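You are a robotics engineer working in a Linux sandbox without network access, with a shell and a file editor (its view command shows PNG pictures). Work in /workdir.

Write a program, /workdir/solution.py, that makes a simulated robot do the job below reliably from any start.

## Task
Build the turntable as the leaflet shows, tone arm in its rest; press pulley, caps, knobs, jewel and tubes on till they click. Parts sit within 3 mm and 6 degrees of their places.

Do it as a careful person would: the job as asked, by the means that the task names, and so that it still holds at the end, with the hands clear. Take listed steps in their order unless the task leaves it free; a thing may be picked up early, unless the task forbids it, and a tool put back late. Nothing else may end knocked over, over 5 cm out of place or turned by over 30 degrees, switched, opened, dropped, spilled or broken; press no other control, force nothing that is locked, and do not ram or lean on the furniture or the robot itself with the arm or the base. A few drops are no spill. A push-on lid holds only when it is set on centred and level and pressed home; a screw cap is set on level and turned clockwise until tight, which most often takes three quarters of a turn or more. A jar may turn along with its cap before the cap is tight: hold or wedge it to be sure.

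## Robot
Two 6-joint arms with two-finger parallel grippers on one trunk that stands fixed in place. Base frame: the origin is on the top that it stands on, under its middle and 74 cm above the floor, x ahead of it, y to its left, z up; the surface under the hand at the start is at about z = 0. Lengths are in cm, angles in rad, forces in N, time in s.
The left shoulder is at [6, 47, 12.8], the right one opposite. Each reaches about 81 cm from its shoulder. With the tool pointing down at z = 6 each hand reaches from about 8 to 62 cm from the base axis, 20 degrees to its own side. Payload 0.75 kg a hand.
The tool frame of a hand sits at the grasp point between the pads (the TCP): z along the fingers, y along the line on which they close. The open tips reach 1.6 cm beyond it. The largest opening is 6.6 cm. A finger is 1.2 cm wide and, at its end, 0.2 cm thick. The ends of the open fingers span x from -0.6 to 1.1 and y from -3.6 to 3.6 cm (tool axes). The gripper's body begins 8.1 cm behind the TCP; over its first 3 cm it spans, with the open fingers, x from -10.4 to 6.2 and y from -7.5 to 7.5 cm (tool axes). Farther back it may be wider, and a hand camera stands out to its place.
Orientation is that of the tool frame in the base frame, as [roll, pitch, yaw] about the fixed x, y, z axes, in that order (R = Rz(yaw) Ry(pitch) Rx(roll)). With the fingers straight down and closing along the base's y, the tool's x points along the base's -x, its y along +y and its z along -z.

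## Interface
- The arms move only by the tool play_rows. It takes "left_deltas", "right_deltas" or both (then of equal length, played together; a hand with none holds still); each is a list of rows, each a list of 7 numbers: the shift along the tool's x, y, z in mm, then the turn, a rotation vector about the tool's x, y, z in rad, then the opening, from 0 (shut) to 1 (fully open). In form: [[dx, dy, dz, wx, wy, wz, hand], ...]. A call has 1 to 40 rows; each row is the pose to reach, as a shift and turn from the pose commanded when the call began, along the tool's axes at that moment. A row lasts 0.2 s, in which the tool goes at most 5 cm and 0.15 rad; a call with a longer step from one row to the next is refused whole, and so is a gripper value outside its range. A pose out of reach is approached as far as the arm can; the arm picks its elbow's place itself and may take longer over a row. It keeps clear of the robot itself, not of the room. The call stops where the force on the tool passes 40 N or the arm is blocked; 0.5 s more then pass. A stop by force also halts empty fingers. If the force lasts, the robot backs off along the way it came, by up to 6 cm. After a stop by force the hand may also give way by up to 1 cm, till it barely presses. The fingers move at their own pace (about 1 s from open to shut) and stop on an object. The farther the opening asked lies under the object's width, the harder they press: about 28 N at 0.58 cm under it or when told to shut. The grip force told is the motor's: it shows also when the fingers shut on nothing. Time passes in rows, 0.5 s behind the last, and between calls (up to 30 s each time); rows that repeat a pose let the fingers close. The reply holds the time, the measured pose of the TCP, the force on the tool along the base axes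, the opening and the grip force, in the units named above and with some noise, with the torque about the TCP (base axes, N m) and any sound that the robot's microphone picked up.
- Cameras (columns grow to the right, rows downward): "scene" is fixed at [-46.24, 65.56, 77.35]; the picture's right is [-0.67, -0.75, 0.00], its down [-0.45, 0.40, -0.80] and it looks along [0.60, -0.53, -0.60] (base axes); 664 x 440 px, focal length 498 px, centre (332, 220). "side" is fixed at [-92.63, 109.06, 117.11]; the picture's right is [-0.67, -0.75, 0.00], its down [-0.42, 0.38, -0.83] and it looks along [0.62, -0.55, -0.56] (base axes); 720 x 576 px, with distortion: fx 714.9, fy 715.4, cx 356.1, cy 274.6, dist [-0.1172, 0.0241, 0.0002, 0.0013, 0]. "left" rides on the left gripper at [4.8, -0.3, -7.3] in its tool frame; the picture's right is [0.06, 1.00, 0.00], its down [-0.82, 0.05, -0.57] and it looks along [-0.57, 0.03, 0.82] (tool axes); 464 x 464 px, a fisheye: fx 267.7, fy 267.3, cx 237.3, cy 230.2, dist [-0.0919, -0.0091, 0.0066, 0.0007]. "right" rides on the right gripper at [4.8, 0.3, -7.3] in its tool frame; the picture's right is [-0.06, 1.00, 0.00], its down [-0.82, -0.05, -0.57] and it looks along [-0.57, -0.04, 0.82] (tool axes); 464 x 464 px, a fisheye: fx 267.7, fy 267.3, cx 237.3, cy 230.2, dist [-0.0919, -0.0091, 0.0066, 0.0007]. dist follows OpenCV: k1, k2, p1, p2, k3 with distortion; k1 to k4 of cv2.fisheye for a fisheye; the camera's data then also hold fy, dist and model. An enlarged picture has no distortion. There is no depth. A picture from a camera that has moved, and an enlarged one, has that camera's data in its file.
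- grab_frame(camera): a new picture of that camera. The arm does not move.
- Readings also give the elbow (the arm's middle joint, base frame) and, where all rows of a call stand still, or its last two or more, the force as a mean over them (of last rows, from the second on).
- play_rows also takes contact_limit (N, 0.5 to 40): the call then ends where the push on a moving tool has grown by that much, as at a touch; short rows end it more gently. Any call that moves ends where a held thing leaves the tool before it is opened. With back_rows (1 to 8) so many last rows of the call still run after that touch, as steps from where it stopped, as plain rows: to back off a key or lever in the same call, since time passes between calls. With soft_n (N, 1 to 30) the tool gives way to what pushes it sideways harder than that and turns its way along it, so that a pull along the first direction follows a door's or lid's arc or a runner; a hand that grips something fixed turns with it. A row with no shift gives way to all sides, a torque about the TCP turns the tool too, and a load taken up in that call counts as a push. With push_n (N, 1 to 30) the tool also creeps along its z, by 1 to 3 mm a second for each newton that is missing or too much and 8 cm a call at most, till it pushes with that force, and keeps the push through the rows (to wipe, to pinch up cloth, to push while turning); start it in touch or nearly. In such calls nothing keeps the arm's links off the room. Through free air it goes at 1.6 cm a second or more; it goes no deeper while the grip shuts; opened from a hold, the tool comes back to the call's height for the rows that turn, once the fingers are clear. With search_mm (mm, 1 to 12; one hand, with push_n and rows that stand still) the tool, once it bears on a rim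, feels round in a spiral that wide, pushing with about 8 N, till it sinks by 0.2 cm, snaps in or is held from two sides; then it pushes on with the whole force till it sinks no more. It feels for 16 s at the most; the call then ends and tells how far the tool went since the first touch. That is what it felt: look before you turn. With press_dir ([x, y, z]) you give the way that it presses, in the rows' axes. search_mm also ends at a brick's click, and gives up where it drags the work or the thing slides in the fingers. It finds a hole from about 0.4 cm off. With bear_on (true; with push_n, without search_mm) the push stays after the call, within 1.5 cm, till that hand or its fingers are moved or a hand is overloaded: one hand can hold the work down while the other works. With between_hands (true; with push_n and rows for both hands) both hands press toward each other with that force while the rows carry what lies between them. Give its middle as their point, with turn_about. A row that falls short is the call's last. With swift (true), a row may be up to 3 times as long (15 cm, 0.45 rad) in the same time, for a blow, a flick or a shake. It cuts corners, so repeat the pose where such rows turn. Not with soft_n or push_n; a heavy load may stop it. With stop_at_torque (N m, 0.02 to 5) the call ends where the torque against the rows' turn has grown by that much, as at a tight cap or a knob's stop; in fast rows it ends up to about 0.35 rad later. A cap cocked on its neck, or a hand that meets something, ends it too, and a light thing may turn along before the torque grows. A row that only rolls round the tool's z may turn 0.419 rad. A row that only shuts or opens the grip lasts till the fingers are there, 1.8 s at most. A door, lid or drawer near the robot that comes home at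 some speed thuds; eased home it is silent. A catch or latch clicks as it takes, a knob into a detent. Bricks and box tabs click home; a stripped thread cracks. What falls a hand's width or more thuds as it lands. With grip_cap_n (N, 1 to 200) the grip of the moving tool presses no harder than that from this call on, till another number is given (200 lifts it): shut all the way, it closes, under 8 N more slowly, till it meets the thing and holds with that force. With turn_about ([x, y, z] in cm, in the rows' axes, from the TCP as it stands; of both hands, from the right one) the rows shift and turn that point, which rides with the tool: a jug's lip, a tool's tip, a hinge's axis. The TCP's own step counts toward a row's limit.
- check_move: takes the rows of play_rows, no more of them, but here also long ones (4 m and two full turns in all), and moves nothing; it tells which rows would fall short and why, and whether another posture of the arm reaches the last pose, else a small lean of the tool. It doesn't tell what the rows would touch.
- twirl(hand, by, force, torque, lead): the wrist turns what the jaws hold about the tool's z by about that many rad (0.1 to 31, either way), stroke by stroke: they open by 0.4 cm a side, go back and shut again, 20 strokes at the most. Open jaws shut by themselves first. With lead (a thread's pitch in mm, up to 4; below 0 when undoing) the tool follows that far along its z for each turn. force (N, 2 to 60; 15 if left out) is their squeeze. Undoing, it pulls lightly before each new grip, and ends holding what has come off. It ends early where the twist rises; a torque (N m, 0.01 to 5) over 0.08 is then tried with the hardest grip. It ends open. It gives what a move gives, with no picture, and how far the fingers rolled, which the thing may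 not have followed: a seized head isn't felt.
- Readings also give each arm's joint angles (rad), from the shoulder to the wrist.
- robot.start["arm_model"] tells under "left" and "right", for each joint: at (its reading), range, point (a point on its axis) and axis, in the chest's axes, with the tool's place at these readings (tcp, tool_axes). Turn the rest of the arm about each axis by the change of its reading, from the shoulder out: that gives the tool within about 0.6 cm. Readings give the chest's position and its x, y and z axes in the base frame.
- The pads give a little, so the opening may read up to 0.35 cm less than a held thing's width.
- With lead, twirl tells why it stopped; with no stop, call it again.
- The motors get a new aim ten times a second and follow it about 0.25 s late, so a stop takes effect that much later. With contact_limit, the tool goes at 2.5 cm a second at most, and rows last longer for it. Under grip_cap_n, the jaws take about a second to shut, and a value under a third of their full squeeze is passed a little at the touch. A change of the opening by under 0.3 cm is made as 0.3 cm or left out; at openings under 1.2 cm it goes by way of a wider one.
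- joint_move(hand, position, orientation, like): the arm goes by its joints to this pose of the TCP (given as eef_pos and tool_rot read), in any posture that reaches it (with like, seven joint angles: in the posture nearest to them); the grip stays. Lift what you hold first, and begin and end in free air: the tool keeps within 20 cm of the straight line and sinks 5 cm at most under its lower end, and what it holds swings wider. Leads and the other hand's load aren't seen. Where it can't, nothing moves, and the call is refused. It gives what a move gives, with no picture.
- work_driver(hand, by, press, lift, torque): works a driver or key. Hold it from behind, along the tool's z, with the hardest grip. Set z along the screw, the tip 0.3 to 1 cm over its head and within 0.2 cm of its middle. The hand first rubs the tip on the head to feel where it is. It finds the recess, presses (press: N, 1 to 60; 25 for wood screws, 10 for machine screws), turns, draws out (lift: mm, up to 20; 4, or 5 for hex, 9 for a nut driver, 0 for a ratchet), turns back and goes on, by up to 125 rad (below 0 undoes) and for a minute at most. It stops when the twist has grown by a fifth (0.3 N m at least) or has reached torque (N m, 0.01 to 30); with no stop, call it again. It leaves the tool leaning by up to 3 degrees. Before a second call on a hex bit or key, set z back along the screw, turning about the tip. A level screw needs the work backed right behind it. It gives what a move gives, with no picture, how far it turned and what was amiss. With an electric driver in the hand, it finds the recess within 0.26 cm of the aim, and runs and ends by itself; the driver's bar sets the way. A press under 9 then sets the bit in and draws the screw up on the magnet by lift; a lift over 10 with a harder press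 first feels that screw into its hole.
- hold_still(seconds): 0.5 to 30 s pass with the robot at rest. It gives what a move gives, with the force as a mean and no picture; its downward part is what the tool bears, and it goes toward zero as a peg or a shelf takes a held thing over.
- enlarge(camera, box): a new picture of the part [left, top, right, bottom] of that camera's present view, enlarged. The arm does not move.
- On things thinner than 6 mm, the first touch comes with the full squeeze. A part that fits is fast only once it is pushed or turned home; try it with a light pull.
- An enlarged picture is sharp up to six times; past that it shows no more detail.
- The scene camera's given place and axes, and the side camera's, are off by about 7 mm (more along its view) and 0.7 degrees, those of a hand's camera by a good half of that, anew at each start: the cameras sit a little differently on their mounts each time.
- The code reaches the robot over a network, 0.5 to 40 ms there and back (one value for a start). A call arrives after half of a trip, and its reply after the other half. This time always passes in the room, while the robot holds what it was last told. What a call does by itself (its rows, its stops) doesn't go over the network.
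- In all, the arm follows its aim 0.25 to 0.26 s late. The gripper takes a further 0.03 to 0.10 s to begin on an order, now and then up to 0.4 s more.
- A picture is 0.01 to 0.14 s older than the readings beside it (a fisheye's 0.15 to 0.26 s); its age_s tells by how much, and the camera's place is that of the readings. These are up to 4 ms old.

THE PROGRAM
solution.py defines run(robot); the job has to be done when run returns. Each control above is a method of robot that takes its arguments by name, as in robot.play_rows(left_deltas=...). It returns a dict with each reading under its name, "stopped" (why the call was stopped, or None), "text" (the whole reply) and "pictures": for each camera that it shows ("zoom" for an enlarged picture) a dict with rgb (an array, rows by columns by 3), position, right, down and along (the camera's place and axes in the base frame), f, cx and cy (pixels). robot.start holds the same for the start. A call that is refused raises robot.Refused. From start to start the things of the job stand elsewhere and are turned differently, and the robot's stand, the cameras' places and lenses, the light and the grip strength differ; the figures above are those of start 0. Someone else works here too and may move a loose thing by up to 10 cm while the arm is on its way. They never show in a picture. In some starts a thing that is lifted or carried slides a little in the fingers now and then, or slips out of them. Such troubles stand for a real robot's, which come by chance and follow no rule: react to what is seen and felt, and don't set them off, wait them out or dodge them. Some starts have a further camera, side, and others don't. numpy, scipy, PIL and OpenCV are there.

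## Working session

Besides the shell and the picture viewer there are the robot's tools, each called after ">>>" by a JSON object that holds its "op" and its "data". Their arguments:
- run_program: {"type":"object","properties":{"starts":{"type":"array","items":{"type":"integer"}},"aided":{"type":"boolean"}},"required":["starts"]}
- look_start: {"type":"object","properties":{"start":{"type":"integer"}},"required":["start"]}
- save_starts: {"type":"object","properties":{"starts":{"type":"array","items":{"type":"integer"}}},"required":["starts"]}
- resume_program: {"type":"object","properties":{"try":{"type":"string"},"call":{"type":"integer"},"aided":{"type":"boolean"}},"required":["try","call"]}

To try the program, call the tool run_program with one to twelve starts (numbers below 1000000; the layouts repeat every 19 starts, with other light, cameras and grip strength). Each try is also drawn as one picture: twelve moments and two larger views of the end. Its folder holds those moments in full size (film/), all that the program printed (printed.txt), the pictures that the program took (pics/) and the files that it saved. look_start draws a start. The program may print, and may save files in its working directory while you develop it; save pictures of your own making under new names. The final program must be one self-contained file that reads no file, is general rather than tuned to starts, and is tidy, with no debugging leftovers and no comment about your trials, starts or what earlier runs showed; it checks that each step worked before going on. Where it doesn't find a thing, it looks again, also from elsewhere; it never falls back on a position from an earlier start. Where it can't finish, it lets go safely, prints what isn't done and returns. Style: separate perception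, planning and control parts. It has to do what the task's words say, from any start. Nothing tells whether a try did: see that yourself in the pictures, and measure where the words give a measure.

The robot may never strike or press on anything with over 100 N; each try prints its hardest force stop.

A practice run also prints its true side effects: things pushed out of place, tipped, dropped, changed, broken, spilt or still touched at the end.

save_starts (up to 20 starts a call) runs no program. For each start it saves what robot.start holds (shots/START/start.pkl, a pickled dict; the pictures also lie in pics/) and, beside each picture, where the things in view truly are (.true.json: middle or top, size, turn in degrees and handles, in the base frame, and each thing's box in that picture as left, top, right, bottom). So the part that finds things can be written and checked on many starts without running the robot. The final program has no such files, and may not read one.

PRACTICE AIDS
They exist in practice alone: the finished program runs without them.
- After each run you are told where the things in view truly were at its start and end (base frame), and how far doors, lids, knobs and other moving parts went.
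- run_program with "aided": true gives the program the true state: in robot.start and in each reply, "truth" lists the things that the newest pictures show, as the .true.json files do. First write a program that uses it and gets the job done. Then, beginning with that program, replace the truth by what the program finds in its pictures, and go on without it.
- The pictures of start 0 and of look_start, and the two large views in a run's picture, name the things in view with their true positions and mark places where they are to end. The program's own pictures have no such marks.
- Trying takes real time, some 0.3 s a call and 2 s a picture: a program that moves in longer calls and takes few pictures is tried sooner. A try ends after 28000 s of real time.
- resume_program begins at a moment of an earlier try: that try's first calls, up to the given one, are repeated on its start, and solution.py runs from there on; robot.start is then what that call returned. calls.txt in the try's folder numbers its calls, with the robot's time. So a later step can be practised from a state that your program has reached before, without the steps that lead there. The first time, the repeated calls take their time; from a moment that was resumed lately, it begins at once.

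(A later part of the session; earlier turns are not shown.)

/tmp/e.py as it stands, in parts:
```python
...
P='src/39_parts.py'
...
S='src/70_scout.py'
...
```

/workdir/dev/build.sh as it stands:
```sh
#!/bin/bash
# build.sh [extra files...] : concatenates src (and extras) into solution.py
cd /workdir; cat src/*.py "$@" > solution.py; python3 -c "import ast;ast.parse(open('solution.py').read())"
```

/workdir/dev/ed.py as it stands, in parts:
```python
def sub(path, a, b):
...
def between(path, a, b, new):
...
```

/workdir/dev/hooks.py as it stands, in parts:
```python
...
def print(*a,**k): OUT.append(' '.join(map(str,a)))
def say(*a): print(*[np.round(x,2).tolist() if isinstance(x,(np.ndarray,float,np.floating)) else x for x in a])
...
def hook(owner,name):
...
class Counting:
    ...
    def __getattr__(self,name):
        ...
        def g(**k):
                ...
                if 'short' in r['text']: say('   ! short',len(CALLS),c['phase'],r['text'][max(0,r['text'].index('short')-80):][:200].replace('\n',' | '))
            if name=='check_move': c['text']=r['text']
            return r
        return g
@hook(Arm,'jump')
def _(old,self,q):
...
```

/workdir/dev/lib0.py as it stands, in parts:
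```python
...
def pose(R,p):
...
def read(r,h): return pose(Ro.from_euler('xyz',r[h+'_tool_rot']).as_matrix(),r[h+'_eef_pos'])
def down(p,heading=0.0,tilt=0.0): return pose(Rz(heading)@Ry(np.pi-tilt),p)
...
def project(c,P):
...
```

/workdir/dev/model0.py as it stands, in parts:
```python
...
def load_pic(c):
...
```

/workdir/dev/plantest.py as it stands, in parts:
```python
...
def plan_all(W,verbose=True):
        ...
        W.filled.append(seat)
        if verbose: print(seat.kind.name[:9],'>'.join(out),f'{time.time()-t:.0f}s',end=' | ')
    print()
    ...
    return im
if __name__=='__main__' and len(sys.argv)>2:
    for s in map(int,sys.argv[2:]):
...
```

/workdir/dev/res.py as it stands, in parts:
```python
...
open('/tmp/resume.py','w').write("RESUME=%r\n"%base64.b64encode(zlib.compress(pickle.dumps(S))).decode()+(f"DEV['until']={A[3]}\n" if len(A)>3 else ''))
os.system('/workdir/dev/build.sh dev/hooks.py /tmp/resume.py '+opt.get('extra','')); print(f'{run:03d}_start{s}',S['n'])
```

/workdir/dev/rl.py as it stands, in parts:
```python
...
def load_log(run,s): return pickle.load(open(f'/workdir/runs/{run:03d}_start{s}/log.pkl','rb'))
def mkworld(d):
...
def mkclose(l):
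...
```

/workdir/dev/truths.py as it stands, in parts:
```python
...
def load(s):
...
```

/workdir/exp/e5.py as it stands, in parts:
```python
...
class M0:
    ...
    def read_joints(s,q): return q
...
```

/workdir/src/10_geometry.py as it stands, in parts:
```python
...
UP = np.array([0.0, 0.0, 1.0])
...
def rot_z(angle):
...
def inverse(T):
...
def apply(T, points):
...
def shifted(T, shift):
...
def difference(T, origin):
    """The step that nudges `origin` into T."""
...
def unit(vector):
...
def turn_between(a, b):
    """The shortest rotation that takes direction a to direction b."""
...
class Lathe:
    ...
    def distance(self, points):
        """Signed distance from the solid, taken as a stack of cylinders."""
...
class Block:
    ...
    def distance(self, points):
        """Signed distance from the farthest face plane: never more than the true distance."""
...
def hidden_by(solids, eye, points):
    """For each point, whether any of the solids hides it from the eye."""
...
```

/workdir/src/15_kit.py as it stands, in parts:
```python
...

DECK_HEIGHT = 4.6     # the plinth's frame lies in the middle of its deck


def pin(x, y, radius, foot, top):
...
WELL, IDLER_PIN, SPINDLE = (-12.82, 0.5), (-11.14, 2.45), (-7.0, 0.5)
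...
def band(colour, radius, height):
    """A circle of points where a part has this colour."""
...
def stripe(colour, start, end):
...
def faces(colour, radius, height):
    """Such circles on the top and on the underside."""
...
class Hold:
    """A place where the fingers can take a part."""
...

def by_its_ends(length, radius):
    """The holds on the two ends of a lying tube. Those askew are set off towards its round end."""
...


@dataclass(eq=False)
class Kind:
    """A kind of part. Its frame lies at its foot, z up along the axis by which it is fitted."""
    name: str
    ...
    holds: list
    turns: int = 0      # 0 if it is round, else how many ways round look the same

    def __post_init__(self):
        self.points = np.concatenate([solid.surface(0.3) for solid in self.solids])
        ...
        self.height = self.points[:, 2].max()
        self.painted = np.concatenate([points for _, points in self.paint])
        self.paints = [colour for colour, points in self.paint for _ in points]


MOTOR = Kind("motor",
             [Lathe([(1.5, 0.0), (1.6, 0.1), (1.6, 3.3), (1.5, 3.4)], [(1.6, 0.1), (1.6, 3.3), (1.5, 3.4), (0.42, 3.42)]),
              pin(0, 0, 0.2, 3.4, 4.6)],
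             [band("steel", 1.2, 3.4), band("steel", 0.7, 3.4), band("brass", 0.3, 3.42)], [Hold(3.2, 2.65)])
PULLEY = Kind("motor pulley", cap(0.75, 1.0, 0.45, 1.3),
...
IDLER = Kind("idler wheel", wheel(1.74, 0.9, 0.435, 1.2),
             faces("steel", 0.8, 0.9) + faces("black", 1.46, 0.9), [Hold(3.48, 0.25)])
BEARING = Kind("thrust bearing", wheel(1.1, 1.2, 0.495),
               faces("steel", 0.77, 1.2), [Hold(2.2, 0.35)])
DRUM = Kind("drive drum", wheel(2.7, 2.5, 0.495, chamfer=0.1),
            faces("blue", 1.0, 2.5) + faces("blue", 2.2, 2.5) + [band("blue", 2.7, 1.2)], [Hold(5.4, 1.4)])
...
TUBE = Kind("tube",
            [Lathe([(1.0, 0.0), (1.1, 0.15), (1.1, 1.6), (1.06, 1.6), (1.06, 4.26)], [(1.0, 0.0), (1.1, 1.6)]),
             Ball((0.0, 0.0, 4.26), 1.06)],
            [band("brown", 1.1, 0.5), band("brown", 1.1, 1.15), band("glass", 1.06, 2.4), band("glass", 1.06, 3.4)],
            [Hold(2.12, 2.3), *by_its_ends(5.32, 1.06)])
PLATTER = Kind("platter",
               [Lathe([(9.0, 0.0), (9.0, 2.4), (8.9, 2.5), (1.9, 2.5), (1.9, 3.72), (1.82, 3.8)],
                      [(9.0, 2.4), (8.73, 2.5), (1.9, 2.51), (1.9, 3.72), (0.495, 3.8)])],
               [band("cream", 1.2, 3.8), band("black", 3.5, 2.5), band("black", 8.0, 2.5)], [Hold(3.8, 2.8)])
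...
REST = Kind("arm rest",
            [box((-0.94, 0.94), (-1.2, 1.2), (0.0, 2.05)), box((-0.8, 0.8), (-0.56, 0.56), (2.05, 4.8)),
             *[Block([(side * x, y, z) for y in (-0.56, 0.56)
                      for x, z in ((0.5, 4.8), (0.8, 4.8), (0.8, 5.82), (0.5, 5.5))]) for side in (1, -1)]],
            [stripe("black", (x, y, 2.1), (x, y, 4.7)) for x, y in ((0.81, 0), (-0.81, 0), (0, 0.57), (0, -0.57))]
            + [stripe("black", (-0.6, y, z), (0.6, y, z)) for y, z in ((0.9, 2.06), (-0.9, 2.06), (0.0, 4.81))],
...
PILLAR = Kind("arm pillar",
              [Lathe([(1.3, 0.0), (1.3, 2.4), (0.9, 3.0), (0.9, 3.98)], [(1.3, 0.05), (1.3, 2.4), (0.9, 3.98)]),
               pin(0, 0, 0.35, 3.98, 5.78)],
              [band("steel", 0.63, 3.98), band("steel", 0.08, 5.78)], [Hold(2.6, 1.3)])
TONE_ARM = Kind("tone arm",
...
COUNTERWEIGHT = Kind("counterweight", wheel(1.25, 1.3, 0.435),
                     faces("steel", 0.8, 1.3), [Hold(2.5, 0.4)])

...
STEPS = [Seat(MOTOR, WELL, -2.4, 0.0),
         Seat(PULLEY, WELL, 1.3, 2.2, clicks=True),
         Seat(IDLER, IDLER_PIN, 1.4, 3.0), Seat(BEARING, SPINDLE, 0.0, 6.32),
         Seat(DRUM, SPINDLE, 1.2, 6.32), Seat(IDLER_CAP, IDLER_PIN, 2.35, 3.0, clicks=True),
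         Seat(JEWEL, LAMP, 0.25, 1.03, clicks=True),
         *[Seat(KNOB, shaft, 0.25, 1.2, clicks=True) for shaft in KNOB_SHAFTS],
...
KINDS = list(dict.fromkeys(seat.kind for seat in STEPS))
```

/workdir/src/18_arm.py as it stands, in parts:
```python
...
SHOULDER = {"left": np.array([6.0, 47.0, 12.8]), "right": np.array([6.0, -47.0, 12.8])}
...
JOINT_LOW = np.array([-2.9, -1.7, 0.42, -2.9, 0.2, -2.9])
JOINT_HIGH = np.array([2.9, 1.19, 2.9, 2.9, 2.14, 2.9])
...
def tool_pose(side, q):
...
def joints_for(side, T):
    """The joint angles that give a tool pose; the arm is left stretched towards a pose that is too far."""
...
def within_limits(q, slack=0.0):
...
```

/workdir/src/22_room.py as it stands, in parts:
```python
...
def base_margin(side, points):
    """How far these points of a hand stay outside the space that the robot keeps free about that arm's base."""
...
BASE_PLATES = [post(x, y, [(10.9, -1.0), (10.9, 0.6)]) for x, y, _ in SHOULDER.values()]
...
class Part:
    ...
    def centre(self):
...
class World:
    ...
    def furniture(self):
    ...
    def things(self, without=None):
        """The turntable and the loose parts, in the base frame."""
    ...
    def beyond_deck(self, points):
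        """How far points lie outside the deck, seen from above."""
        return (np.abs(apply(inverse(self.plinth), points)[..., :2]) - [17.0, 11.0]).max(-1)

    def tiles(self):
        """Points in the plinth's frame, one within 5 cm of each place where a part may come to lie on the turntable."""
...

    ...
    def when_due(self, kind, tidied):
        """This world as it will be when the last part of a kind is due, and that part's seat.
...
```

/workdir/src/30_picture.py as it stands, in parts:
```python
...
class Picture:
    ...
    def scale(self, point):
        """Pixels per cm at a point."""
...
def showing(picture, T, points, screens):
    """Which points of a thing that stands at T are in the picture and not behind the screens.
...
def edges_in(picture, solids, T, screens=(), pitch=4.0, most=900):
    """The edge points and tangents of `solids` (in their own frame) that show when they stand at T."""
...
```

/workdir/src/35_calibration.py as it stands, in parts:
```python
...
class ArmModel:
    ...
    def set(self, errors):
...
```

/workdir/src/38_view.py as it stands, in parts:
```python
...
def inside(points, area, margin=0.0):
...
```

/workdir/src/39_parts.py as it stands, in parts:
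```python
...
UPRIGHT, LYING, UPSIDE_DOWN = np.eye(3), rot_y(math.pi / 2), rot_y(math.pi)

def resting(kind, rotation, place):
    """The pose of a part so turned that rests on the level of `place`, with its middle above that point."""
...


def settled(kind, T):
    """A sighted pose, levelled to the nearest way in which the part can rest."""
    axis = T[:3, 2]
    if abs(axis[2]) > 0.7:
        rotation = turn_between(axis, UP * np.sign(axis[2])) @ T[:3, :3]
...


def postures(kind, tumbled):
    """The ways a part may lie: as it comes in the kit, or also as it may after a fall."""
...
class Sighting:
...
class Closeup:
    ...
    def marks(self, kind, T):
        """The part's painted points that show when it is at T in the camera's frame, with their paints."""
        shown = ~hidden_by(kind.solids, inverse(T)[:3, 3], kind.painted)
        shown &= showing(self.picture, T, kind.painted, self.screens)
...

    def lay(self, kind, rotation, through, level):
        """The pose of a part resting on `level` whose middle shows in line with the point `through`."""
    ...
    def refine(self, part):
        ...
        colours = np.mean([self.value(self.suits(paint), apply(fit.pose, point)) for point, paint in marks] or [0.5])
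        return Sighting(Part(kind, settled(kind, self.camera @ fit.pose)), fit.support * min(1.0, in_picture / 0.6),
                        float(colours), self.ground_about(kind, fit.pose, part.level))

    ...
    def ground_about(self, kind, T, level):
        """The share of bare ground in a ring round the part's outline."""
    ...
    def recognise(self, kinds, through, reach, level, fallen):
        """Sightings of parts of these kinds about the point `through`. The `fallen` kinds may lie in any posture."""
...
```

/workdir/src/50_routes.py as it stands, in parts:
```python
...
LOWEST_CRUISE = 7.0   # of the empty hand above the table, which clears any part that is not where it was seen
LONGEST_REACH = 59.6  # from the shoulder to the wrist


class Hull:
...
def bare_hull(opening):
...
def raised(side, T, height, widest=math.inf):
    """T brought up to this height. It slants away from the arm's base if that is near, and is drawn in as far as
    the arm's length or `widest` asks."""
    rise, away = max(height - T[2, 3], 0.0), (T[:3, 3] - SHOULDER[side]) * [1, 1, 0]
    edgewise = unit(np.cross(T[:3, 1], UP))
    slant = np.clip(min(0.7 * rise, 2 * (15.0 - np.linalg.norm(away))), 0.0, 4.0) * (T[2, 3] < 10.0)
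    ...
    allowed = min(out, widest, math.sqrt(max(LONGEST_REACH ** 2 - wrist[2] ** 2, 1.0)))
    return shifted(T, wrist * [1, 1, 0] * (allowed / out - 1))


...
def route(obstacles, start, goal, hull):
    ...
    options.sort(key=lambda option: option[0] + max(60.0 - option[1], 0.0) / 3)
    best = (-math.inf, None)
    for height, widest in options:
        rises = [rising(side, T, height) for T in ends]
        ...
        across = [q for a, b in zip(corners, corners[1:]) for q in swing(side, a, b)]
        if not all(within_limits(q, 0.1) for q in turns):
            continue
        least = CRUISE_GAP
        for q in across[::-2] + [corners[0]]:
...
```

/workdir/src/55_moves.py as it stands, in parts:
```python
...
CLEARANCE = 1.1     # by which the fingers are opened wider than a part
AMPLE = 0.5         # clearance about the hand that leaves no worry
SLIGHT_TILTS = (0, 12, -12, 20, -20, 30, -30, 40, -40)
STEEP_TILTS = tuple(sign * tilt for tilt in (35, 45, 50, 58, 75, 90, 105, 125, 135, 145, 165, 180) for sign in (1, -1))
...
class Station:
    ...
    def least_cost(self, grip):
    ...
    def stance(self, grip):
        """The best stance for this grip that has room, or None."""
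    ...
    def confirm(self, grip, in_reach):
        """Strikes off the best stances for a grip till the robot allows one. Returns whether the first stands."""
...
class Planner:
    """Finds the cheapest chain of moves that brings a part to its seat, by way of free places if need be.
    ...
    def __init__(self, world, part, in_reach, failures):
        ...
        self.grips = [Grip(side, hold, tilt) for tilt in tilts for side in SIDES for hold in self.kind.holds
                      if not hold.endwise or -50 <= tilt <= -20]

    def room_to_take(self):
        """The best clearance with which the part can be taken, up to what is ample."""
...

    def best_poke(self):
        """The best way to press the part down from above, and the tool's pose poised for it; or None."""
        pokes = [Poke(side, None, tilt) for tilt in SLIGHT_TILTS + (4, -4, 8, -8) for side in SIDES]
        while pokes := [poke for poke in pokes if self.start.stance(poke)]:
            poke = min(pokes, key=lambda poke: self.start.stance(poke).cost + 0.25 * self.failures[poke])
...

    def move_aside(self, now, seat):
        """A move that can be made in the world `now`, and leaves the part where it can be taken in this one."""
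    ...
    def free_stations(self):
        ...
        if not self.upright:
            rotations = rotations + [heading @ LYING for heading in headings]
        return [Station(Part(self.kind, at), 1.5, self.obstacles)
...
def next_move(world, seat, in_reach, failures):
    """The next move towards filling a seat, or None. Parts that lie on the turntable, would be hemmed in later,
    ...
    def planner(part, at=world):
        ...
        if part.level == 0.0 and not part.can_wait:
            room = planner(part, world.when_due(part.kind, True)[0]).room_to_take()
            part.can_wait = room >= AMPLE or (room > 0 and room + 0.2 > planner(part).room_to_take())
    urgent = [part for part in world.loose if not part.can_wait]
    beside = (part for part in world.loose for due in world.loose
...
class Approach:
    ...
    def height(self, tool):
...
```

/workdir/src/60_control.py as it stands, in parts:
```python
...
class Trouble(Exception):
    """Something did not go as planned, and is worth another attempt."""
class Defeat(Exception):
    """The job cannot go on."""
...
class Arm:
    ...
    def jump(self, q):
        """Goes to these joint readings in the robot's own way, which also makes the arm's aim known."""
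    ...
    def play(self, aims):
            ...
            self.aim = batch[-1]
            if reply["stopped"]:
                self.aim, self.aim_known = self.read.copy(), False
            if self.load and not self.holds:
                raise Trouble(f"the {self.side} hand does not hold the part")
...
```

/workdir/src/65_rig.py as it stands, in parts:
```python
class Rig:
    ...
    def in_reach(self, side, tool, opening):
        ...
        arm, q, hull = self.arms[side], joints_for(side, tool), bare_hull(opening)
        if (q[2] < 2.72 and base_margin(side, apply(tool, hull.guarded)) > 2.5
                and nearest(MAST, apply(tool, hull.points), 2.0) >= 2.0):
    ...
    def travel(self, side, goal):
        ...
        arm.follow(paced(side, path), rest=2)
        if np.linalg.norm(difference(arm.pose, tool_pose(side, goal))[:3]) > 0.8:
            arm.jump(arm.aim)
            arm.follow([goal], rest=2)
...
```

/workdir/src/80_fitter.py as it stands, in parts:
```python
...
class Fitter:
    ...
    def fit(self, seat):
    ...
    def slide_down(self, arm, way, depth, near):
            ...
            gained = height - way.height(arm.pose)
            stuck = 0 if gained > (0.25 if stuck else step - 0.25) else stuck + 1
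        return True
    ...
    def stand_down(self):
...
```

```bash
cd /workdir && cat dev/ed.py && python3 - <<'EOF'
exec(open('dev/ed.py').read())
sub('src/50_routes.py','''    """T brought up to this height. It slants away from the arm's base if that is near, and is drawn in as far as
    the arm's length or `widest` asks."""
    rise,''','''    """T brought up to this height. It slants away from the arm's base if that is near, and is drawn in as far as
    the arm's length, the bend of its wrist or `widest` asks."""
    most_bend = max(joints_for(side, T)[4] + 0.005, EASY_BEND)
    rise,''')
sub('src/50_routes.py','''    return shifted(T, wrist * [1, 1, 0] * (allowed / out - 1))
''','''    for left in np.arange(allowed, 0.0, -0.25):
        drawn_in = shifted(T, wrist * [1, 1, 0] * (left / out - 1))
        if joints_for(side, drawn_in)[4] < most_bend:
            return drawn_in
    return T
''')
sub('src/50_routes.py','''LONGEST_REACH = 59.6  # from the shoulder to the wrist
''','''LONGEST_REACH = 59.6  # from the shoulder to the wrist
EASY_BEND = 2.09      # of the wrist, well short of its stop
''')
sub('src/50_routes.py','''        if not all(within_limits(q, 0.1) for q in turns):
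            continue
''','''        if not all(within_limits(q, slack) for q in rises[0] + turns + rises[1]):
            continue
''')
sub('src/50_routes.py','''    best = (-math.inf, None)
    for height''','''    slack = 0.01 + np.max([[0.04, 0.0, 0.1, 0.04, 0.0, 0.04], *np.subtract([start, goal], JOINT_HIGH),
                           *np.subtract(JOINT_LOW, [start, goal])], 0)
    best = (-math.inf, None)
    for height''')
sub('src/80_fitter.py','''stuck = 0 if gained > (0.25 if stuck else step - 0.25) else stuck + 1''','''stuck = 0 if gained > (0.25 if stuck else max(step - 0.25, 0.1)) else stuck + 1''')
sub('src/60_control.py','''            if reply["stopped"]:
                self.aim, self.aim_known = self.read.copy(), False
''','''            stopped = reply["stopped"] or "as far as the arm can" in reply["text"]
            if stopped:
                self.aim, self.aim_known = self.read.copy(), False
''')
sub('src/60_control.py','''            if reply["stopped"]:
                raise''','''            if stopped:
                raise''')
sub('src/65_rig.py','''        if np.linalg.norm(difference(arm.pose, tool_pose(side, goal))[:3]) > 0.8:
            arm.jump''','''        miss = np.linalg.norm(difference(arm.pose, tool_pose(side, goal))[:3])
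        if miss > 4.0:
            arm.jump(arm.read)
            raise Trouble(f"the {side} arm has not come where it was sent")
        if miss > 0.8:
            arm.jump''')
sub('src/65_rig.py','''        if (q[2] < 2.72''','''        if not within_limits(arm.model.read_joints(q), 0.04):
            return False
        if (q[2] < 2.72''')
EOF
cat dev/ba.py | head -20; python3 - <<'EOF'
import pickle
W=pickle.load(open('/workdir/data/worlds.pkl','rb')); print(type(W),len(W)); d=W[11]; print(d['plinth'][:3,3],[(n,p[:3,3].round(1)) for n,p in d['loose'] if n=='tone arm'])
EOF
grep -o "tone arm middle[^;]*" runs/033_start30/printed.txt; ls runs/033_start30 runs/033_start29
```

```text
def sub(path, a, b):
    path='/workdir/'+path; s=open(path).read(); assert s.count(a)==1,(path,a[:60],s.count(a)); open(path,'w').write(s.replace(a,b))
def between(path, a, b, new):
    "replace from the start of a up to (not including) b; b None = end of file"
    path='/workdir/'+path; s=open(path).read(); assert s.count(a)==1,(path,a[:60],s.count(a)); i=s.index(a); j=len(s) if b is None else s.index(b,i); open(path,'w').write(s[:i]+new+s[j:])
exec(open('/workdir/dev/viz.py').read()); globals().update(load_src()); exec(open('/workdir/dev/model0.py').read())
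import lib0
np.set_printoptions(precision=3,suppress=True,linewidth=200)
def bundle(make,p,views,poses,priors,free=None,reaches=(6,4,3,2,2),psig=0.1,verbose=True):
    """views: dict(pic,key,arg,screens,pre). model in camera = pre@poses[key]"""
    p=dict(p); p0=dict(p); free=list(p) if free is None else free; keys=list(poses); n=len(free); N=n+6*len(keys); poses=dict(poses); start=dict(poses)
    for reach in reaches:
        H=np.zeros((N,N)); g=np.zeros(N); rows=[]; cache={}
        def models(arg):
            if arg not in cache: cache[arg]=[make(p,arg)]+[make({**p,k:p[k]+1e-5},arg) for k in free]
            return cache[arg]
        for v in views:
            pic=v['pic']; pre=v.get('pre',np.eye(4)); T=pre@poses[v['key']]; eye=inverse(T)[:3,3]; M=models(v.get('arg')); S=M[0]
            near=min((apply(T,s.centre) for s in S),key=np.linalg.norm); sp=max(3.0137/pic.scale(near),0.0203)
            E=[s.edges(eye,sp) for s in S]; P,Tn=map(np.concatenate,zip(*E)); m=pic.shows(apply(T,P)); m[m]=~hidden_by(S,eye,P[m])
            for o,at in v.get('screens',()): m[m]=~hidden_by(o,inverse(at)[:3,3],apply(inverse(at)@T,P[m]))
            if 'keep' in v: m&=v['keep'](P)
            if m.sum()<8: continue
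            u,nr=pic.trace(apply(T,P[m]),Tn[m]@T[:3,:3].T); off,cl=pic.find_edges(u,nr,reach)
            J=np.zeros((m.sum(),n+6))
<class 'dict'> 19
[33.95877591  8.64163106  4.58170211] [('tone arm', array([ 40. , -14.1,   0. ]))]
runs/033_start29:
calls.pkl
calls.txt
dev.txt
film.png
log.pkl
printed.txt
solution.py

runs/033_start30:
calls.pkl
calls.txt
dev.txt
film.png
printed.txt
solution.py
```

```bash
cd /workdir && python3 - <<'EOF'
exec(open('dev/ed.py').read())
between('src/55_moves.py','    def room_to_take','    def best_poke','''    def easiest(self, grips, surcharge):
        """The grip with the cheapest stance at the part that the robot allows, and its cost; or None and infinity."""
        def cost(grip):
            return self.start.least_cost(grip) + surcharge(grip)

        while (hope := cost(grip := min(grips, key=cost))) < math.inf:
            if self.start.stance(grip) and cost(grip) == hope and self.start.confirm(grip, self.in_reach):
                return grip, hope
        return None, math.inf

    def cost_to_take(self):
        return self.easiest(self.grips, lambda grip: grip.hold.risk)[1]

''')
between('src/55_moves.py','        while pokes := ','    def move_aside','''        poke = self.easiest(pokes, lambda poke: 0.25 * self.failures[poke])[0]
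        return poke and (poke, self.start.stance(poke).tool)

''')
sub('src/55_moves.py','''AMPLE = 0.5         # clearance about the hand that leaves no worry
''','''''')
sub('src/55_moves.py','''            room = planner(part, world.when_due(part.kind, True)[0]).room_to_take()
            part.can_wait = room >= AMPLE or (room > 0 and room + 0.2 > planner(part).room_to_take())
''','''            later = world.when_due(part.kind, True)[0]
            later.plinth = shifted(world.plinth, DOUBT * world.outward(part.centre))
            cost = planner(part, later).cost_to_take()
            part.can_wait = cost < 0.6 or cost < planner(part).cost_to_take() + 0.5
''')
sub('src/55_moves.py','''SLIGHT_TILTS =''','''DOUBT = 0.7         # by which a part seen from afar may lie nearer to the plinth
SLIGHT_TILTS =''')
sub('src/22_room.py','''    def tiles(self)''','''    def outward(self, point):
        """The level direction from the nearest point of the deck to a point beside it."""
        local = apply(inverse(self.plinth), point)[:2]
        return self.plinth[:3, :2] @ unit(local - np.clip(local, -DECK_CORNER, DECK_CORNER))

    def tiles(self)''')
sub('src/22_room.py','''[..., :2]) - [17.0, 11.0]).max(-1)''','''[..., :2]) - DECK_CORNER).max(-1)''')
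sub('src/15_kit.py','''middle of its deck
''','''middle of its deck
DECK_CORNER = np.array([17.0, 11.0])
''')
EOF
cat > dev/planall.py <<'EOF'
import sys; A=sys.argv[1:]; sys.argv=sys.argv[:1]
exec(open('/workdir/dev/plantest.py').read())
WS=pickle.load(open('/workdir/data/worlds.pkl','rb'))
def approx_reach(side,tool,opening): return joints_for(side,tool)[2]<2.85 and base_margin(side,apply(tool,bare_hull(opening).guarded))>0.0
def plan_short(W):
    out=[];t=time.time(); n=0
    for seat in STEPS:
        for _ in range(8):
            m=next_move(W,seat,approx_reach,collections.Counter()); n+=1
            if not m: out.append('NONE '+seat.kind.name); W.loose.remove([p for p in W.loose if p.kind is seat.kind][0]); break
            if m.part.kind is not seat.kind: out.append(f'aside:{m.part.kind.name}@{STEPS.index(seat)}')
            elif m.cost>(5.5 if seat.kind is TUBE else 3.2): out.append(f'{m.part.kind.name} {m.grip.tilt} {m.cost:.1f}')
            W.loose.remove(m.part)
            if m.seat: break
            W.loose.append(Part(m.part.kind,m.place@inverse(m.pick)@m.part.pose))
        W.filled.append(seat)
    return n,round(time.time()-t),out
if __name__=='__main__' and A and A[0].isdigit():
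    for s in map(int,A): print(s,*plan_short(mkworld(WS[s])),flush=True)
EOF
export OMP_NUM_THREADS=1 OPENBLAS_NUM_THREADS=1; (python3 dev/planall.py 0 1 2 3 4 5 6 7 8 > /tmp/a.txt 2>&1 & python3 dev/planall.py 9 10 11 12 13 14 15 16 17 18 > /tmp/b.txt 2>&1; wait); cat /tmp/a.txt /tmp/b.txt
```

```text
0 27 31 []
1 21 13 []
2 23 23 ['aside:tone arm@0', 'tube -90 5.9']
3 27 25 ['aside:tone arm@0', 'idler cap 0 3.3']
4 25 20 []
5 22 18 []
6 24 22 ['aside:tone arm@0']
7 26 28 ['aside:tone arm@0']
8 21 11 ['aside:tone arm@0']
Traceback (most recent call last):
  File "/workdir/dev/planall.py", line 19, in <module>
    for s in map(int,A): print(s,*plan_short(mkworld(WS[s])),flush=True)
                                  ~~~~~~~~~~^^^^^^^^^^^^^^^^
  File "/workdir/dev/planall.py", line 10, in plan_short
    if not m: out.append('NONE '+seat.kind.name); W.loose.remove([p for p in W.loose if p.kind is seat.kind][0]); break
                                                                 ~~~~~~~~~~~~~~~~~~~~~~~~~~~~~~~~~~~~~~~~~~~^^^
IndexError: list index out of range
```

```bash
cd /workdir && sed -i "s/W.loose.remove(\[p for p in W.loose if p.kind is seat.kind\]\[0\]); break/[W.loose.remove(p) for p in [p for p in W.loose if p.kind is seat.kind][:1]]; break/" dev/planall.py && cat > /tmp/t.py <<'EOF'
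exec(open('/workdir/dev/planall.py').read())
for s in range(19):
    W=mkworld(WS[s]); out=[]
    for p in W.loose:
        r=[]
        for d in (0.7,0.0):
            later=W.when_due(p.kind,True)[0]; later.plinth=shifted(W.plinth,d*W.outward(p.centre)); P=Planner(later,p,approx_reach,collections.Counter()); g,c=P.easiest(P.grips,lambda g:g.hold.risk); r.append(f'{c:.2f}/{g and g.tilt}/{g and round(P.start.stance(g).gap,1)}')
            if d and c<0.6: break
        else: out.append((p.kind.name,*r,round(Planner(W,p,approx_reach,collections.Counter()).cost_to_take(),2)))
    print(s,out)
EOF
OMP_NUM_THREADS=1 python3 /tmp/t.py
```

```text
0 []
1 [('spindle cap', '0.90/-30/0.5', '0.90/-30/0.5', np.float64(0.9))]
2 [('tube', '1.32/-75/0.6', '1.28/-90/0.5', np.float64(1.1)), ('tone arm', 'inf/None/None', '0.89/-30/0.4', np.float64(0.22))]
3 [('knob', '0.67/-30/0.6', '0.67/-30/0.6', np.float64(0.67)), ('tone arm', '0.96/-12/0.5', '0.53/-12/0.4', np.float64(0.1))]
4 []
5 []
6 [('tone arm', '0.79/12/0.7', '0.73/12/0.9', np.float64(0.02))]
7 [('tone arm', 'inf/None/None', 'inf/None/None', np.float64(1.11))]
8 [('tone arm', '0.64/0/0.7', '0.08/0/0.6', np.float64(0.08)), ('tube', '1.00/-90/0.5', '0.88/-90/0.7', np.float64(0.88))]
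9 []
10 []
11 [('tone arm', 'inf/None/None', 'inf/None/None', np.float64(0.01))]
12 [('tone arm', '1.01/0/0.4', '0.63/0/0.8', np.float64(0.44))]
13 []
14 [('tube', '1.49/-135/0.4', '1.49/-135/0.4', np.float64(1.49))]
15 []
16 []
17 [('tube', '1.84/-45/0.8', '1.84/-45/0.8', np.float64(0.14)), ('tube', '1.14/105/0.6', '1.14/105/0.6', np.float64(0.95))]
18 [('tube', '0.99/-90/0.7', '0.99/-90/0.7', np.float64(0.16)), ('lamp jewel', '0.78/-30/0.5', '0.78/-30/0.5', np.float64(0.78))]
```

```bash
cd /workdir && sed -i 's/part.can_wait = cost < 0.6 or/part.can_wait = cost < 0.85 or/' src/55_moves.py && cat > dev/droptest.py <<'EOF'
# droptest.py seed=N n=N [kinds=a,b] : can a part that has fallen near where it was taken (or on the way) be planned for?
exec(open('/workdir/dev/planall.py').read())
opt=dict(a.split('=') for a in A); names=opt.get('kinds','').replace('_',' ').split(',') if 'kinds' in opt else [k.name for k in KINDS]
def case(i):
    R=np.random.default_rng(i)
    while True:
        s=int(R.integers(19)); kind=KN[names[i%len(names)]]; W=mkworld(WS[s]); seat=[x for x in STEPS if x.kind is kind][-1]
        own=[p for p in W.loose if p.kind is kind]
        if not own: continue
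        src=own[R.integers(len(own))].centre; W.filled=STEPS[:STEPS.index(seat)]; W.loose=[p for p in W.loose if KINDS.index(p.kind)>KINDS.index(kind)]
        for p in W.loose: p.can_wait=True
        f=0 if R.random()<0.6 else R.random(); c=src+f*((W.plinth@seat.pose)[:3,3]-src)+R.normal(0,5,3); c[2]=DECK_HEIGHT*(W.beyond_deck(c)<0)
        if c[2] and STEPS[14] in W.filled and math.dist(apply(inverse(W.plinth),c)[:2],SPINDLE)<9: c[2]+=4.2
        P=postures(kind,True); u=R.random(); z=1 if u<0.1 else -1 if u<0.3 and kind not in(MOTOR,PILLAR,TUBE,REST,PLATTER) else 0
        P=[r for r in P if abs(r[2,2]-z)<0.1]
        if not P or (z==0 and kind in(IDLER,DRUM)): continue
        p=Part(kind,resting(kind,P[R.integers(len(P))],c),True); pts=apply(p.pose,kind.points)
        if min(so.distance(pts+0.05*UP).min() for so in W.things()+W.furniture()+BASE_PLATES)<0 or not inside(pts,W.table,1).all(): continue
        W.loose.append(p); return s,W,seat,p,z
if 'n' in opt or 'only' in opt:
  for i in (map(int,opt['only'].split(',')) if 'only' in opt else range(int(opt['seed']),int(opt['seed'])+int(opt['n']))):
    s,W,seat,p,z=case(i); t=time.time(); m=next_move(W,seat,approx_reach,collections.Counter())
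    r=min(np.linalg.norm((p.centre-x)[:2]) for x in SHOULDER.values())
    print(i,'ok' if m else 'NONE',p.kind.name.replace(' ','_'),z,'L',s,p.centre.round(0),f'r{r:.0f} deck{W.beyond_deck(p.centre):.1f}',f'{m.cost:.1f}' if m else f'take {Planner(W,p,approx_reach,collections.Counter()).cost_to_take():.1f}',f'{time.time()-t:.0f}s',flush=True)
EOF
cat > dev/drop2.sh <<'EOF'
export OMP_NUM_THREADS=1 OPENBLAS_NUM_THREADS=1; cd /workdir; n=$1; shift
python3 dev/droptest.py seed=0 n=$n "$@" > /tmp/a.txt 2>&1 & python3 dev/droptest.py seed=$n n=$n "$@" > /tmp/b.txt 2>&1; wait; cat /tmp/a.txt /tmp/b.txt > /tmp/ab.txt; grep -c ok /tmp/ab.txt; grep -v " ok " /tmp/ab.txt | sort -k3
EOF
time bash dev/drop2.sh 128
```

```text
236
236 NONE arm_rest 0 L 10 [21. 15.  1.] r36 deck2.7 take inf 0s
44 NONE arm_rest 0 L 12 [ 45. -15.   1.] r50 deck8.4 take 0.0 0s
12 NONE arm_rest 0 L 12 [31.  3.  6.] r50 deck-9.4 take 0.7 0s
204 NONE arm_rest 0 L 8 [15. -7.  6.] r41 deck-3.7 take inf 0s
37 NONE idler_cap 0 L 3 [56. -9.  1.] r63 deck14.2 take inf 0s
119 NONE knob 0 L 8 [18.  5.  6.] r43 deck-6.1 take inf 0s
206 NONE tone_arm -1 L 10 [ 59. -17.   2.] r61 deck13.6 take 0.7 0s
222 NONE tone_arm 0 L 0 [ 42. -39.   1.] r37 deck35.0 take inf 0s
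142 NONE tone_arm 0 L 0 [ 46. -37.   1.] r41 deck32.8 take inf 0s
78 NONE tone_arm 0 L 1 [ 24. -32.   1.] r23 deck13.5 take inf 0s
254 NONE tone_arm 0 L 10 [ 50. -16.   1.] r54 deck8.4 take inf 0s
110 NONE tone_arm 0 L 16 [ 31. -30.   1.] r30 deck13.2 take inf 0s
14 NONE tone_arm 0 L 2 [ 27. -39.   1.] r22 deck18.4 take inf 0s
30 NONE tone_arm 0 L 2 [ 30. -26.   1.] r32 deck4.8 take inf 0s
126 NONE tone_arm 0 L 2 [ 33. -32.   1.] r31 deck11.4 take inf 0s
174 NONE tone_arm 0 L 2 [ 38. -26.   1.] r38 deck5.6 take inf 0s
94 NONE tone_arm 0 L 4 [ 27. -28.   1.] r29 deck20.8 take inf 0s
190 NONE tone_arm 0 L 5 [ 30. -28.   1.] r30 deck10.9 take inf 0s
158 NONE tone_arm 0 L 7 [36.  7. 10.] r50 deck-6.4 take inf 0s
62 NONE tone_arm 0 L 9 [ 41. -32.   1.] r39 deck34.9 take inf 0s
real	2m28.829s
user	4m42.237s
sys	0m0.990s
```

```bash
cd /workdir && cat dev/viz.py | head -40; cat dev/recdata.py | head -30; python3 - <<'EOF'
exec(open('/workdir/dev/rl.py').read())
L=load_log(33,29); Z=[l for l in L if l['n']>458 and l['what']=='zoom']
print([(l['n'],l['point'].round(0)) for l in Z])
ims=[cv2.resize(load_pic(l['zoom']).rgb[...,::-1],(400,400)) for l in Z[-4:]]
cv2.imwrite('/tmp/a.png',np.hstack(ims))
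EOF
tail -8 runs/033_start29/dev.txt | cut -c1-300
```

```text
import sys; sys.path.insert(0,'/workdir/dev')
from mont import mont
import glob,pickle
def load_src(*names):
    fs=sorted(glob.glob('/workdir/src/*.py'))
    if names: fs=[f for f in fs if f.split('/')[-1][:2] in names]
    g={'__name__':'__main__'}
    for f in fs: exec(compile(open(f).read(),f,'exec'),g)
    return g
# recdata.py part : features of sightings in all logged survey zooms -> data/rec{part}.pkl
import sys,glob
part_no=int(sys.argv[1]); sys.argv=sys.argv[:1]
exec(open('/workdir/dev/rl.py').read())
cv2.setNumThreads(1)
def feats(c,s):
    kind=s.part.kind; T=inverse(c.camera)@s.part.pose
    T=fit_edges([c.picture],kind.solids,T,in_axes(inverse(c.camera)[:3,:3],firmness((0.6,0.6,0.15),(0.7,0.7,8.0))),c.screens,(3,2)).pose
    pts,tan=edges_in(c.picture,kind.solids,T,c.screens)
    if len(pts)<6: return None
    px,nr=c.picture.trace(apply(T,pts),tan@T[:3,:3].T); off,cl=c.picture.find_edges(px,nr,2)
    eye=inverse(T)[:3,3]; R=T[:3,:3]
    sil=np.zeros(len(pts),bool)
    for sg in(-1,1):
        far=eye+200*c.picture.rays(px+sg*3*nr)@R
        sil|=~hidden_by(kind.solids,eye,far)
    whole=len(edges_in(c.picture,kind.solids,T)[0])
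    return dict(e=(cl*np.exp(-(off/1.2)**2)).astype(np.float32),sil=sil,inpic=c.picture.shows(apply(T,kind.points)).mean()*len(pts)/max(whole,1))
OUT=[]
dirs=[d for r in('015','017','019') for d in sorted(glob.glob(f'runs/{r}_start*'))][part_no::2]
for d in dirs:
    run,s=int(d[5:8]),int(d.split('start')[1])
    try: L=load_log(run,s)
    except Exception: continue
    Z=[l for l in L if l['what']=='zoom' and l['step'] is None]
    for l in Z:
        c,W=mkclose(l); r=l['radius']-2.5
        kinds=[k for k in KINDS if k.extent<2.2*r+2.5]
        S=c.recognise(kinds,l['point'],min(r+1,5.0))
        rows=[]
[(465, array([ 16., -36.,   1.])), (468, array([ 16., -37.,   1.]))]
   ! 458 insert stopped in row 8 (right hand): the held thing left the tool; the commanded pose is now the None
arm pillar: the right hand does not hold the part; trying again
   jump right 461 [0.07, -0.23, -0.86, -0.05, 0.18, -0.16]
  believe False arm pillar 0 [15.8, -36.1, 1.3] e0.26 c0.50 g0.95=0.41; arm pillar 0 [15.3, -36.2, 1.3] e0.15 c0.88 g0.74=0.35; counterweight 1 [16.7, -36.9, 0.7] e0.15 c0.93 g0.64=0.34;
  believe True arm pillar 0 [15.9, -36.2, 1.3] e0.31 c0.73 g0.94=0.50; counterweight 1 [17.0, -37.5, 0.6] e0.17 c0.86 g0.59=0.36; arm pillar 1 [17.2, -37.4, 2.9] e0.14 c0.94 g0.70=0.34;
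 search find_again ['arm pillar'] -> [] calls 8
Stopped: the arm pillar cannot be reached.
Not done: arm pillar, tone arm, counterweight[ WARN:0@0.328] global loadsave.cpp:1063 imwrite_ Unsupported depth image for selected encoder is fallbacked to CV_8U.
```

View /tmp/a.png

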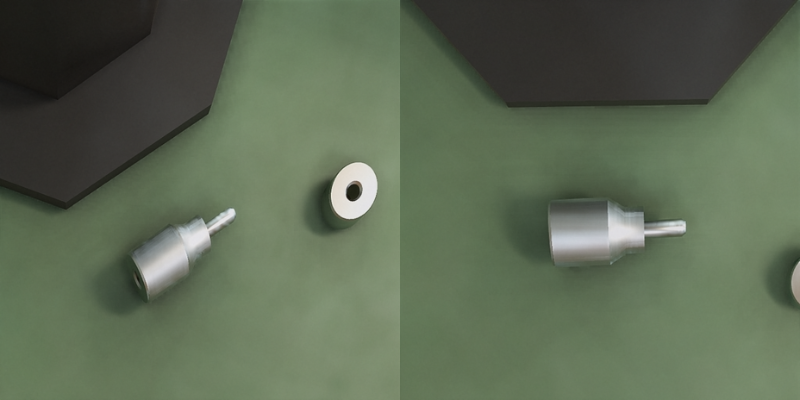

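```bash
cd /workdir && cat >> dev/rl.py <<'EOF'
def overlay(c,parts,size=400,crop=None):
    im=np.clip(c.picture.rgb[...,::-1],0,255).astype(np.uint8); back=inverse(c.camera); x0=y0=0; w=im.shape[1]
    if crop:
        loc=apply(back,parts[0].centre); m=c.picture.project(loc); w=int(min(2*crop*c.picture.scale(loc),im.shape[0])); x0,y0=np.clip(m-w/2,0,im.shape[0]-w).astype(int); im=im[y0:y0+w,x0:x0+w]
    k=size/w; im=cv2.resize(im,(size,size),interpolation=cv2.INTER_CUBIC)
    for p,col in zip(parts,[(0,0,255),(255,0,0),(0,255,255)]*9):
        pts=edges_in(c.picture,p.kind.solids,back@p.pose,c.screens,pitch=7/k)[0]
        for u in (c.picture.project(apply(back@p.pose,pts))+0.5-[x0,y0])*k: cv2.circle(im,tuple(u.astype(int).tolist()),1,col,-1)
    return im
EOF
grep -n "ly " runs/01[579]_start*/dev.txt | grep -v "tube\|1.0[0-9]\]\|1.1[0-9]*\]" | cut -c1-150 | head; python3 - <<'EOF'
exec(open('/workdir/dev/rl.py').read())
ims=[]
for run,s,n0,n1,kind in((33,29,458,470,PILLAR),(19,5,558,600,PILLAR),(19,14,79,110,MOTOR),(17,3,90,110,MOTOR),(15,6,97,120,MOTOR)):
    for l in [l for l in load_log(run,s) if n0<l['n']<n1 and l['what']=='zoom'][:2]:
        c,W=mkclose(l); S=sorted(c.recognise([kind],l['point'],3,0.0,[kind]),key=lambda s:-s.score); b=S[0]
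        print(run,s,l['n'],[(round(x.part.pose[2,2]),round(x.edges,2),round(x.colours,2),round(x.score,2)) for x in S[:2]])
        ims.append(overlay(c,[b.part],380,4))
ims+=[ims[0]*0]*(-len(ims)%4)
cv2.imwrite('/tmp/a.png',np.vstack([np.hstack(ims[i:i+4]) for i in range(0,len(ims),4)]))
EOF
```

```text
runs/019_start15/dev.txt:29: move  right 0 45 ly seat [5.93, -16.92, 1.74] cost 3.57 cpu 12
runs/019_start15/dev.txt:31: move  right 0 45 ly seat [5.79, -16.73, 1.77] cost 3.57 cpu 16
33 29 465 [(0, 0.26, 0.5, 0.41), (0, 0.15, 0.88, 0.35)]
33 29 468 [(0, 0.31, 0.73, 0.5), (1, 0.14, 0.94, 0.34)]
19 5 565 [(1, 0.59, 0.94, 0.73), (0, 0.1, 0.69, 0.27)]
19 14 86 [(1, 0.62, 0.97, 0.76), (-1, 0.47, 0.5, 0.55)]
19 14 99 [(1, 0.64, 0.97, 0.78), (-1, 0.48, 0.5, 0.55)]
17 3 97 [(1, 0.55, 0.99, 0.7), (-1, 0.27, 0.5, 0.4)]
15 6 104 [(1, 0.51, 0.96, 0.69), (-1, 0.32, 0.5, 0.44)]
```

View /tmp/a.png

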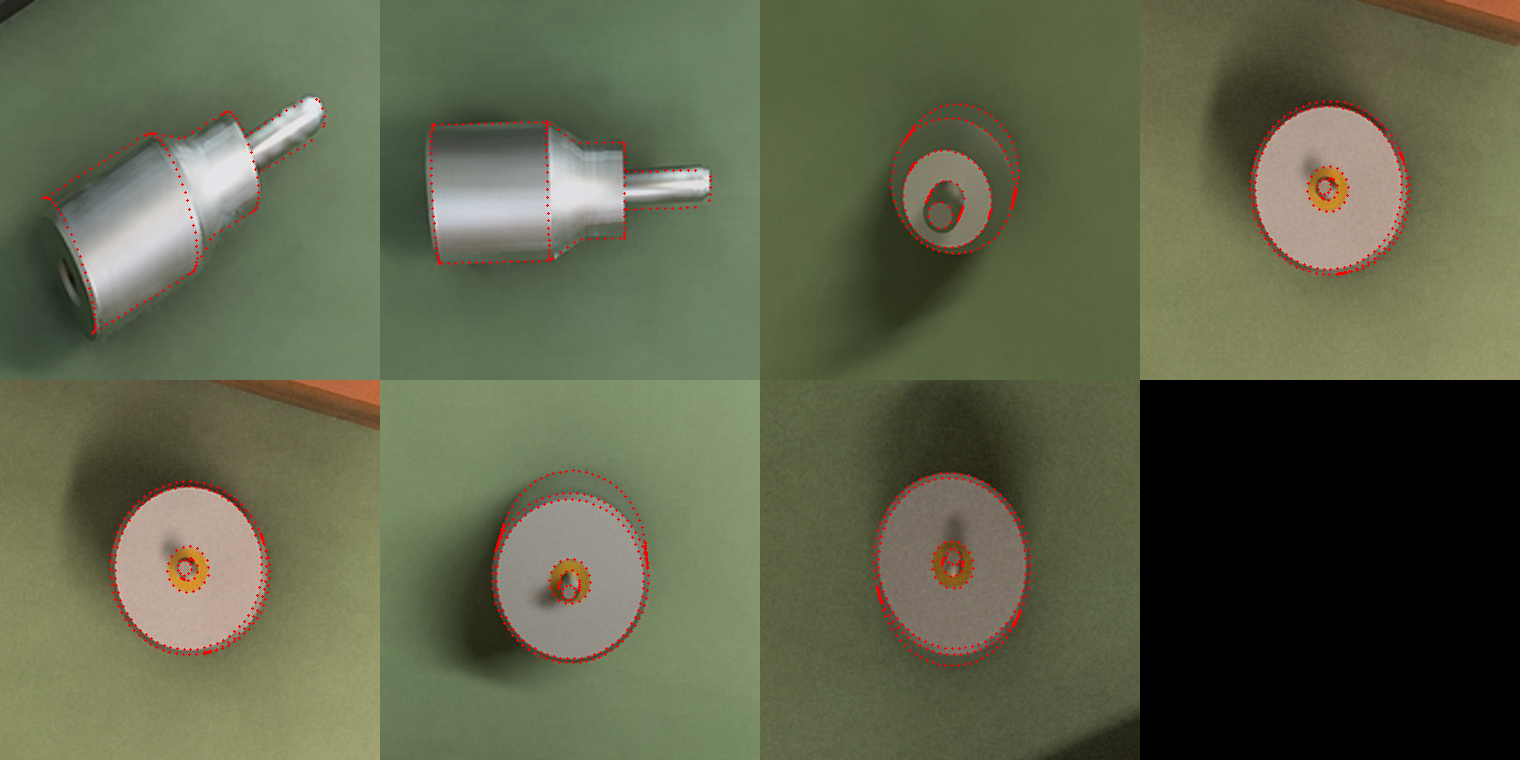

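```bash
cd /workdir && python3 - <<'EOF'
exec(open('dev/ed.py').read())
K='src/15_kit.py'
between(K,'def by_its_ends','@dataclass(eq=False)\nclass Kind','''def by_its_ends(length, radius, skews=(0,)):
    """The holds on the two ends of a round part that lies. Those askew are set off towards its top, which is round."""
    lying = pose((0.0, radius, length / 2), turn_between([0.0, 1.0, 0.0], UP))
    return [Hold(length, max(radius - 0.5, 0.25), flip + skew, lying @ pose((skew / 75, 0.0, 0.0)), 2.3 if skew else 1.5, True)
            for flip in (0, 180) for skew in skews]


''')
sub(K,'''    turns: int = 0      # 0 if it is round, else how many ways round look the same
''','''    turns: int = 0      # 0 if it is round, else how many ways round look the same
    polished: bool = False      # its side mirrors the table, and looks like steel only where it faces up
''')
sub(K,'''        self.painted = np.concatenate([points for _, points in self.paint])
        self.paints = [colour for colour, points in self.paint for _ in points]
''','''        if not self.turns and self.extent < 5.0:
            self.holds = self.holds + by_its_ends(self.height, self.points[:, 0].max())

    @functools.cache
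    def marks(self, lying):
        """Points of known colour, and their colours. A round part lies with its x axis down."""
        paint = list(self.paint)
        if lying and self.polished:
            paint += [stripe("steel", *[rot_z(turn) @ [-r - 0.005, 0.0, z] for r, z in cone])
                      for solid in self.solids for cone in solid.cones if cone[1][1] > cone[0][1] + 0.3
                      for turn in (-0.5, 0.0, 0.5)]
        return np.concatenate([points for _, points in paint]), [colour for colour, points in paint for _ in points]
''')
sub(K,'''[Hold(3.2, 2.65)])''','''[Hold(3.2, 2.65)],
             polished=True)''')
sub(K,'''[Hold(2.2, 0.35)])''','''[Hold(2.2, 0.35)], polished=True)''')
sub(K,'''[Hold(2.6, 1.3)])''','''[Hold(2.6, 1.3)], polished=True)''')
sub(K,'''[Hold(2.5, 0.4)])''','''[Hold(2.5, 0.4)], polished=True)''')
sub(K,'''*by_its_ends(5.32, 1.06)]''','''*by_its_ends(5.32, 1.06, (22, -22))]''')
sub(K,'''faces("black", 1.46, 0.9), [Hold''','''faces("black", 1.46, 0.9) + [band("black", 1.74, 0.45)], [Hold''')
P='src/39_parts.py'
between(P,'        shown = ~hidden_by(kind.solids, inverse(T)','    def lay(','''        points, paints = kind.marks(is_lying(self.camera @ T))
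        shown = ~hidden_by(kind.solids, inverse(T)[:3, 3], points) & showing(self.picture, T, points, self.screens)
        return [(points[i], paints[i]) for i in np.flatnonzero(shown)]

''')
sub(P,'''def resting(''','''def is_lying(T):
    return bool(abs(T[2, 2]) < 0.7)


def resting(''')
sub(P,'''    if abs(axis[2]) > 0.7:''','''    if not is_lying(T):''')
sub(P,'''        return Sighting(Part(kind, settled(kind, self.camera @ fit.pose)), fit.support * min(1.0, in_picture / 0.6),
                        float(colours), self.ground_about(kind, fit.pose, part.level))''','''        edges = fit.support * min(1.0, in_picture / 0.6) / (0.7 if kind.polished and is_lying(part.pose) else 1.0)
        return Sighting(Part(kind, settled(kind, self.camera @ fit.pose)), edges, float(colours),
                        self.ground_about(kind, fit.pose, part.level))''')
M='src/55_moves.py'
sub(M,'''if not hold.endwise or -50 <= tilt <= -20]''','''if not hold.endwise or (is_lying(part.pose) and -50 <= tilt <= -20)]''')
sub(M,'''            rotations = rotations + [heading @ LYING for heading in headings]''','''            lying = self.part.pose[:3, :3] if is_lying(self.part.pose) else LYING
            rotations = rotations + [heading @ lying for heading in headings]''')
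sub('dev/hooks.py','''            if name=='check_move': c['text']=r['text']
''','''            if name=='check_move': c['text']=r['text']
            if r.get('truth'): c['truth']=r['truth']
            faulthandler.dump_traceback_later(900,file=FAULT)
''')
sub('dev/hooks.py','''OUT=[]
''','''OUT=[]
import faulthandler; FAULT=open('fault.txt','w'); faulthandler.enable(FAULT)
''')
EOF
cat > dev/drops.py <<'EOF'

# drops each part (of the steps in DEV['drop']) once on its way; goes on after a defeat
DEV.setdefault('drop',set(range(20))); DEV.setdefault('seed',0)
@hook(Arm,'rows_to')
def _(old,self,aims,jaws):
    rows=old(self,aims,jaws)
    if DEV.get('step') in DEV['drop'] and DEV.get('phase') in('insert','put_down') and self.load and len(rows)>12:
        DEV['drop'].discard(DEV['step']); R=np.random.default_rng([DEV['seed'],DEV['step'],int(abs(self.model.errors[0])*1e4)])
        k=int(R.integers(3,7) if R.random()<0.5 else R.integers(5,len(rows)-6)); DEV['aim']=aims[k+3]
        rows=[r[:6]+[jaws if i<k else 1.0] for i,r in enumerate(rows[:k+4])]; say('  DROP row',k,'of',len(aims),tool_pose(self.side,aims[k+1])[:3,3].round())
    return rows
@hook(Arm,'play')
def _(old,self,aims):
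    try: old(self,aims)
    finally:
        if 'aim' in DEV: self.aim=DEV.pop('aim').copy(); CALLS[-1]['aim2']=self.aim.copy()
@hook(Rig,'look')
def _(old,self,side):
    if len(CALLS)>DEV.get('cap',1e9): raise Defeat('dev call cap')
    return old(self,side)
@hook(Fitter,'fit')
def _(old,self,seat):
    DEV['cap']=len(CALLS)+DEV.get('most',220)
    try: old(self,seat)
    except Defeat as e:
        if 'dev stop' in str(e): raise
        say('  DEFEAT',e); DEV['cap']=1e9; self.stand_down(); self.in_doubt=None
        if STEPS.index(seat) in(0,3,14,17,18): raise
EOF
time bash dev/drop2.sh 100 kinds=motor,arm_pillar,tube,arm_rest,arm_pillar; dev/build.sh dev/hooks.py dev/drops.py
```

```text
198
76 NONE arm_pillar 0 L 5 [ 19. -61.   1.] r19 deck38.1 take inf 1s
58 NONE arm_rest 0 L 5 [ 18. -43.   1.] r13 deck20.4 take inf 0s
real	1m59.414s
user	3m43.101s
sys	0m0.494s
```

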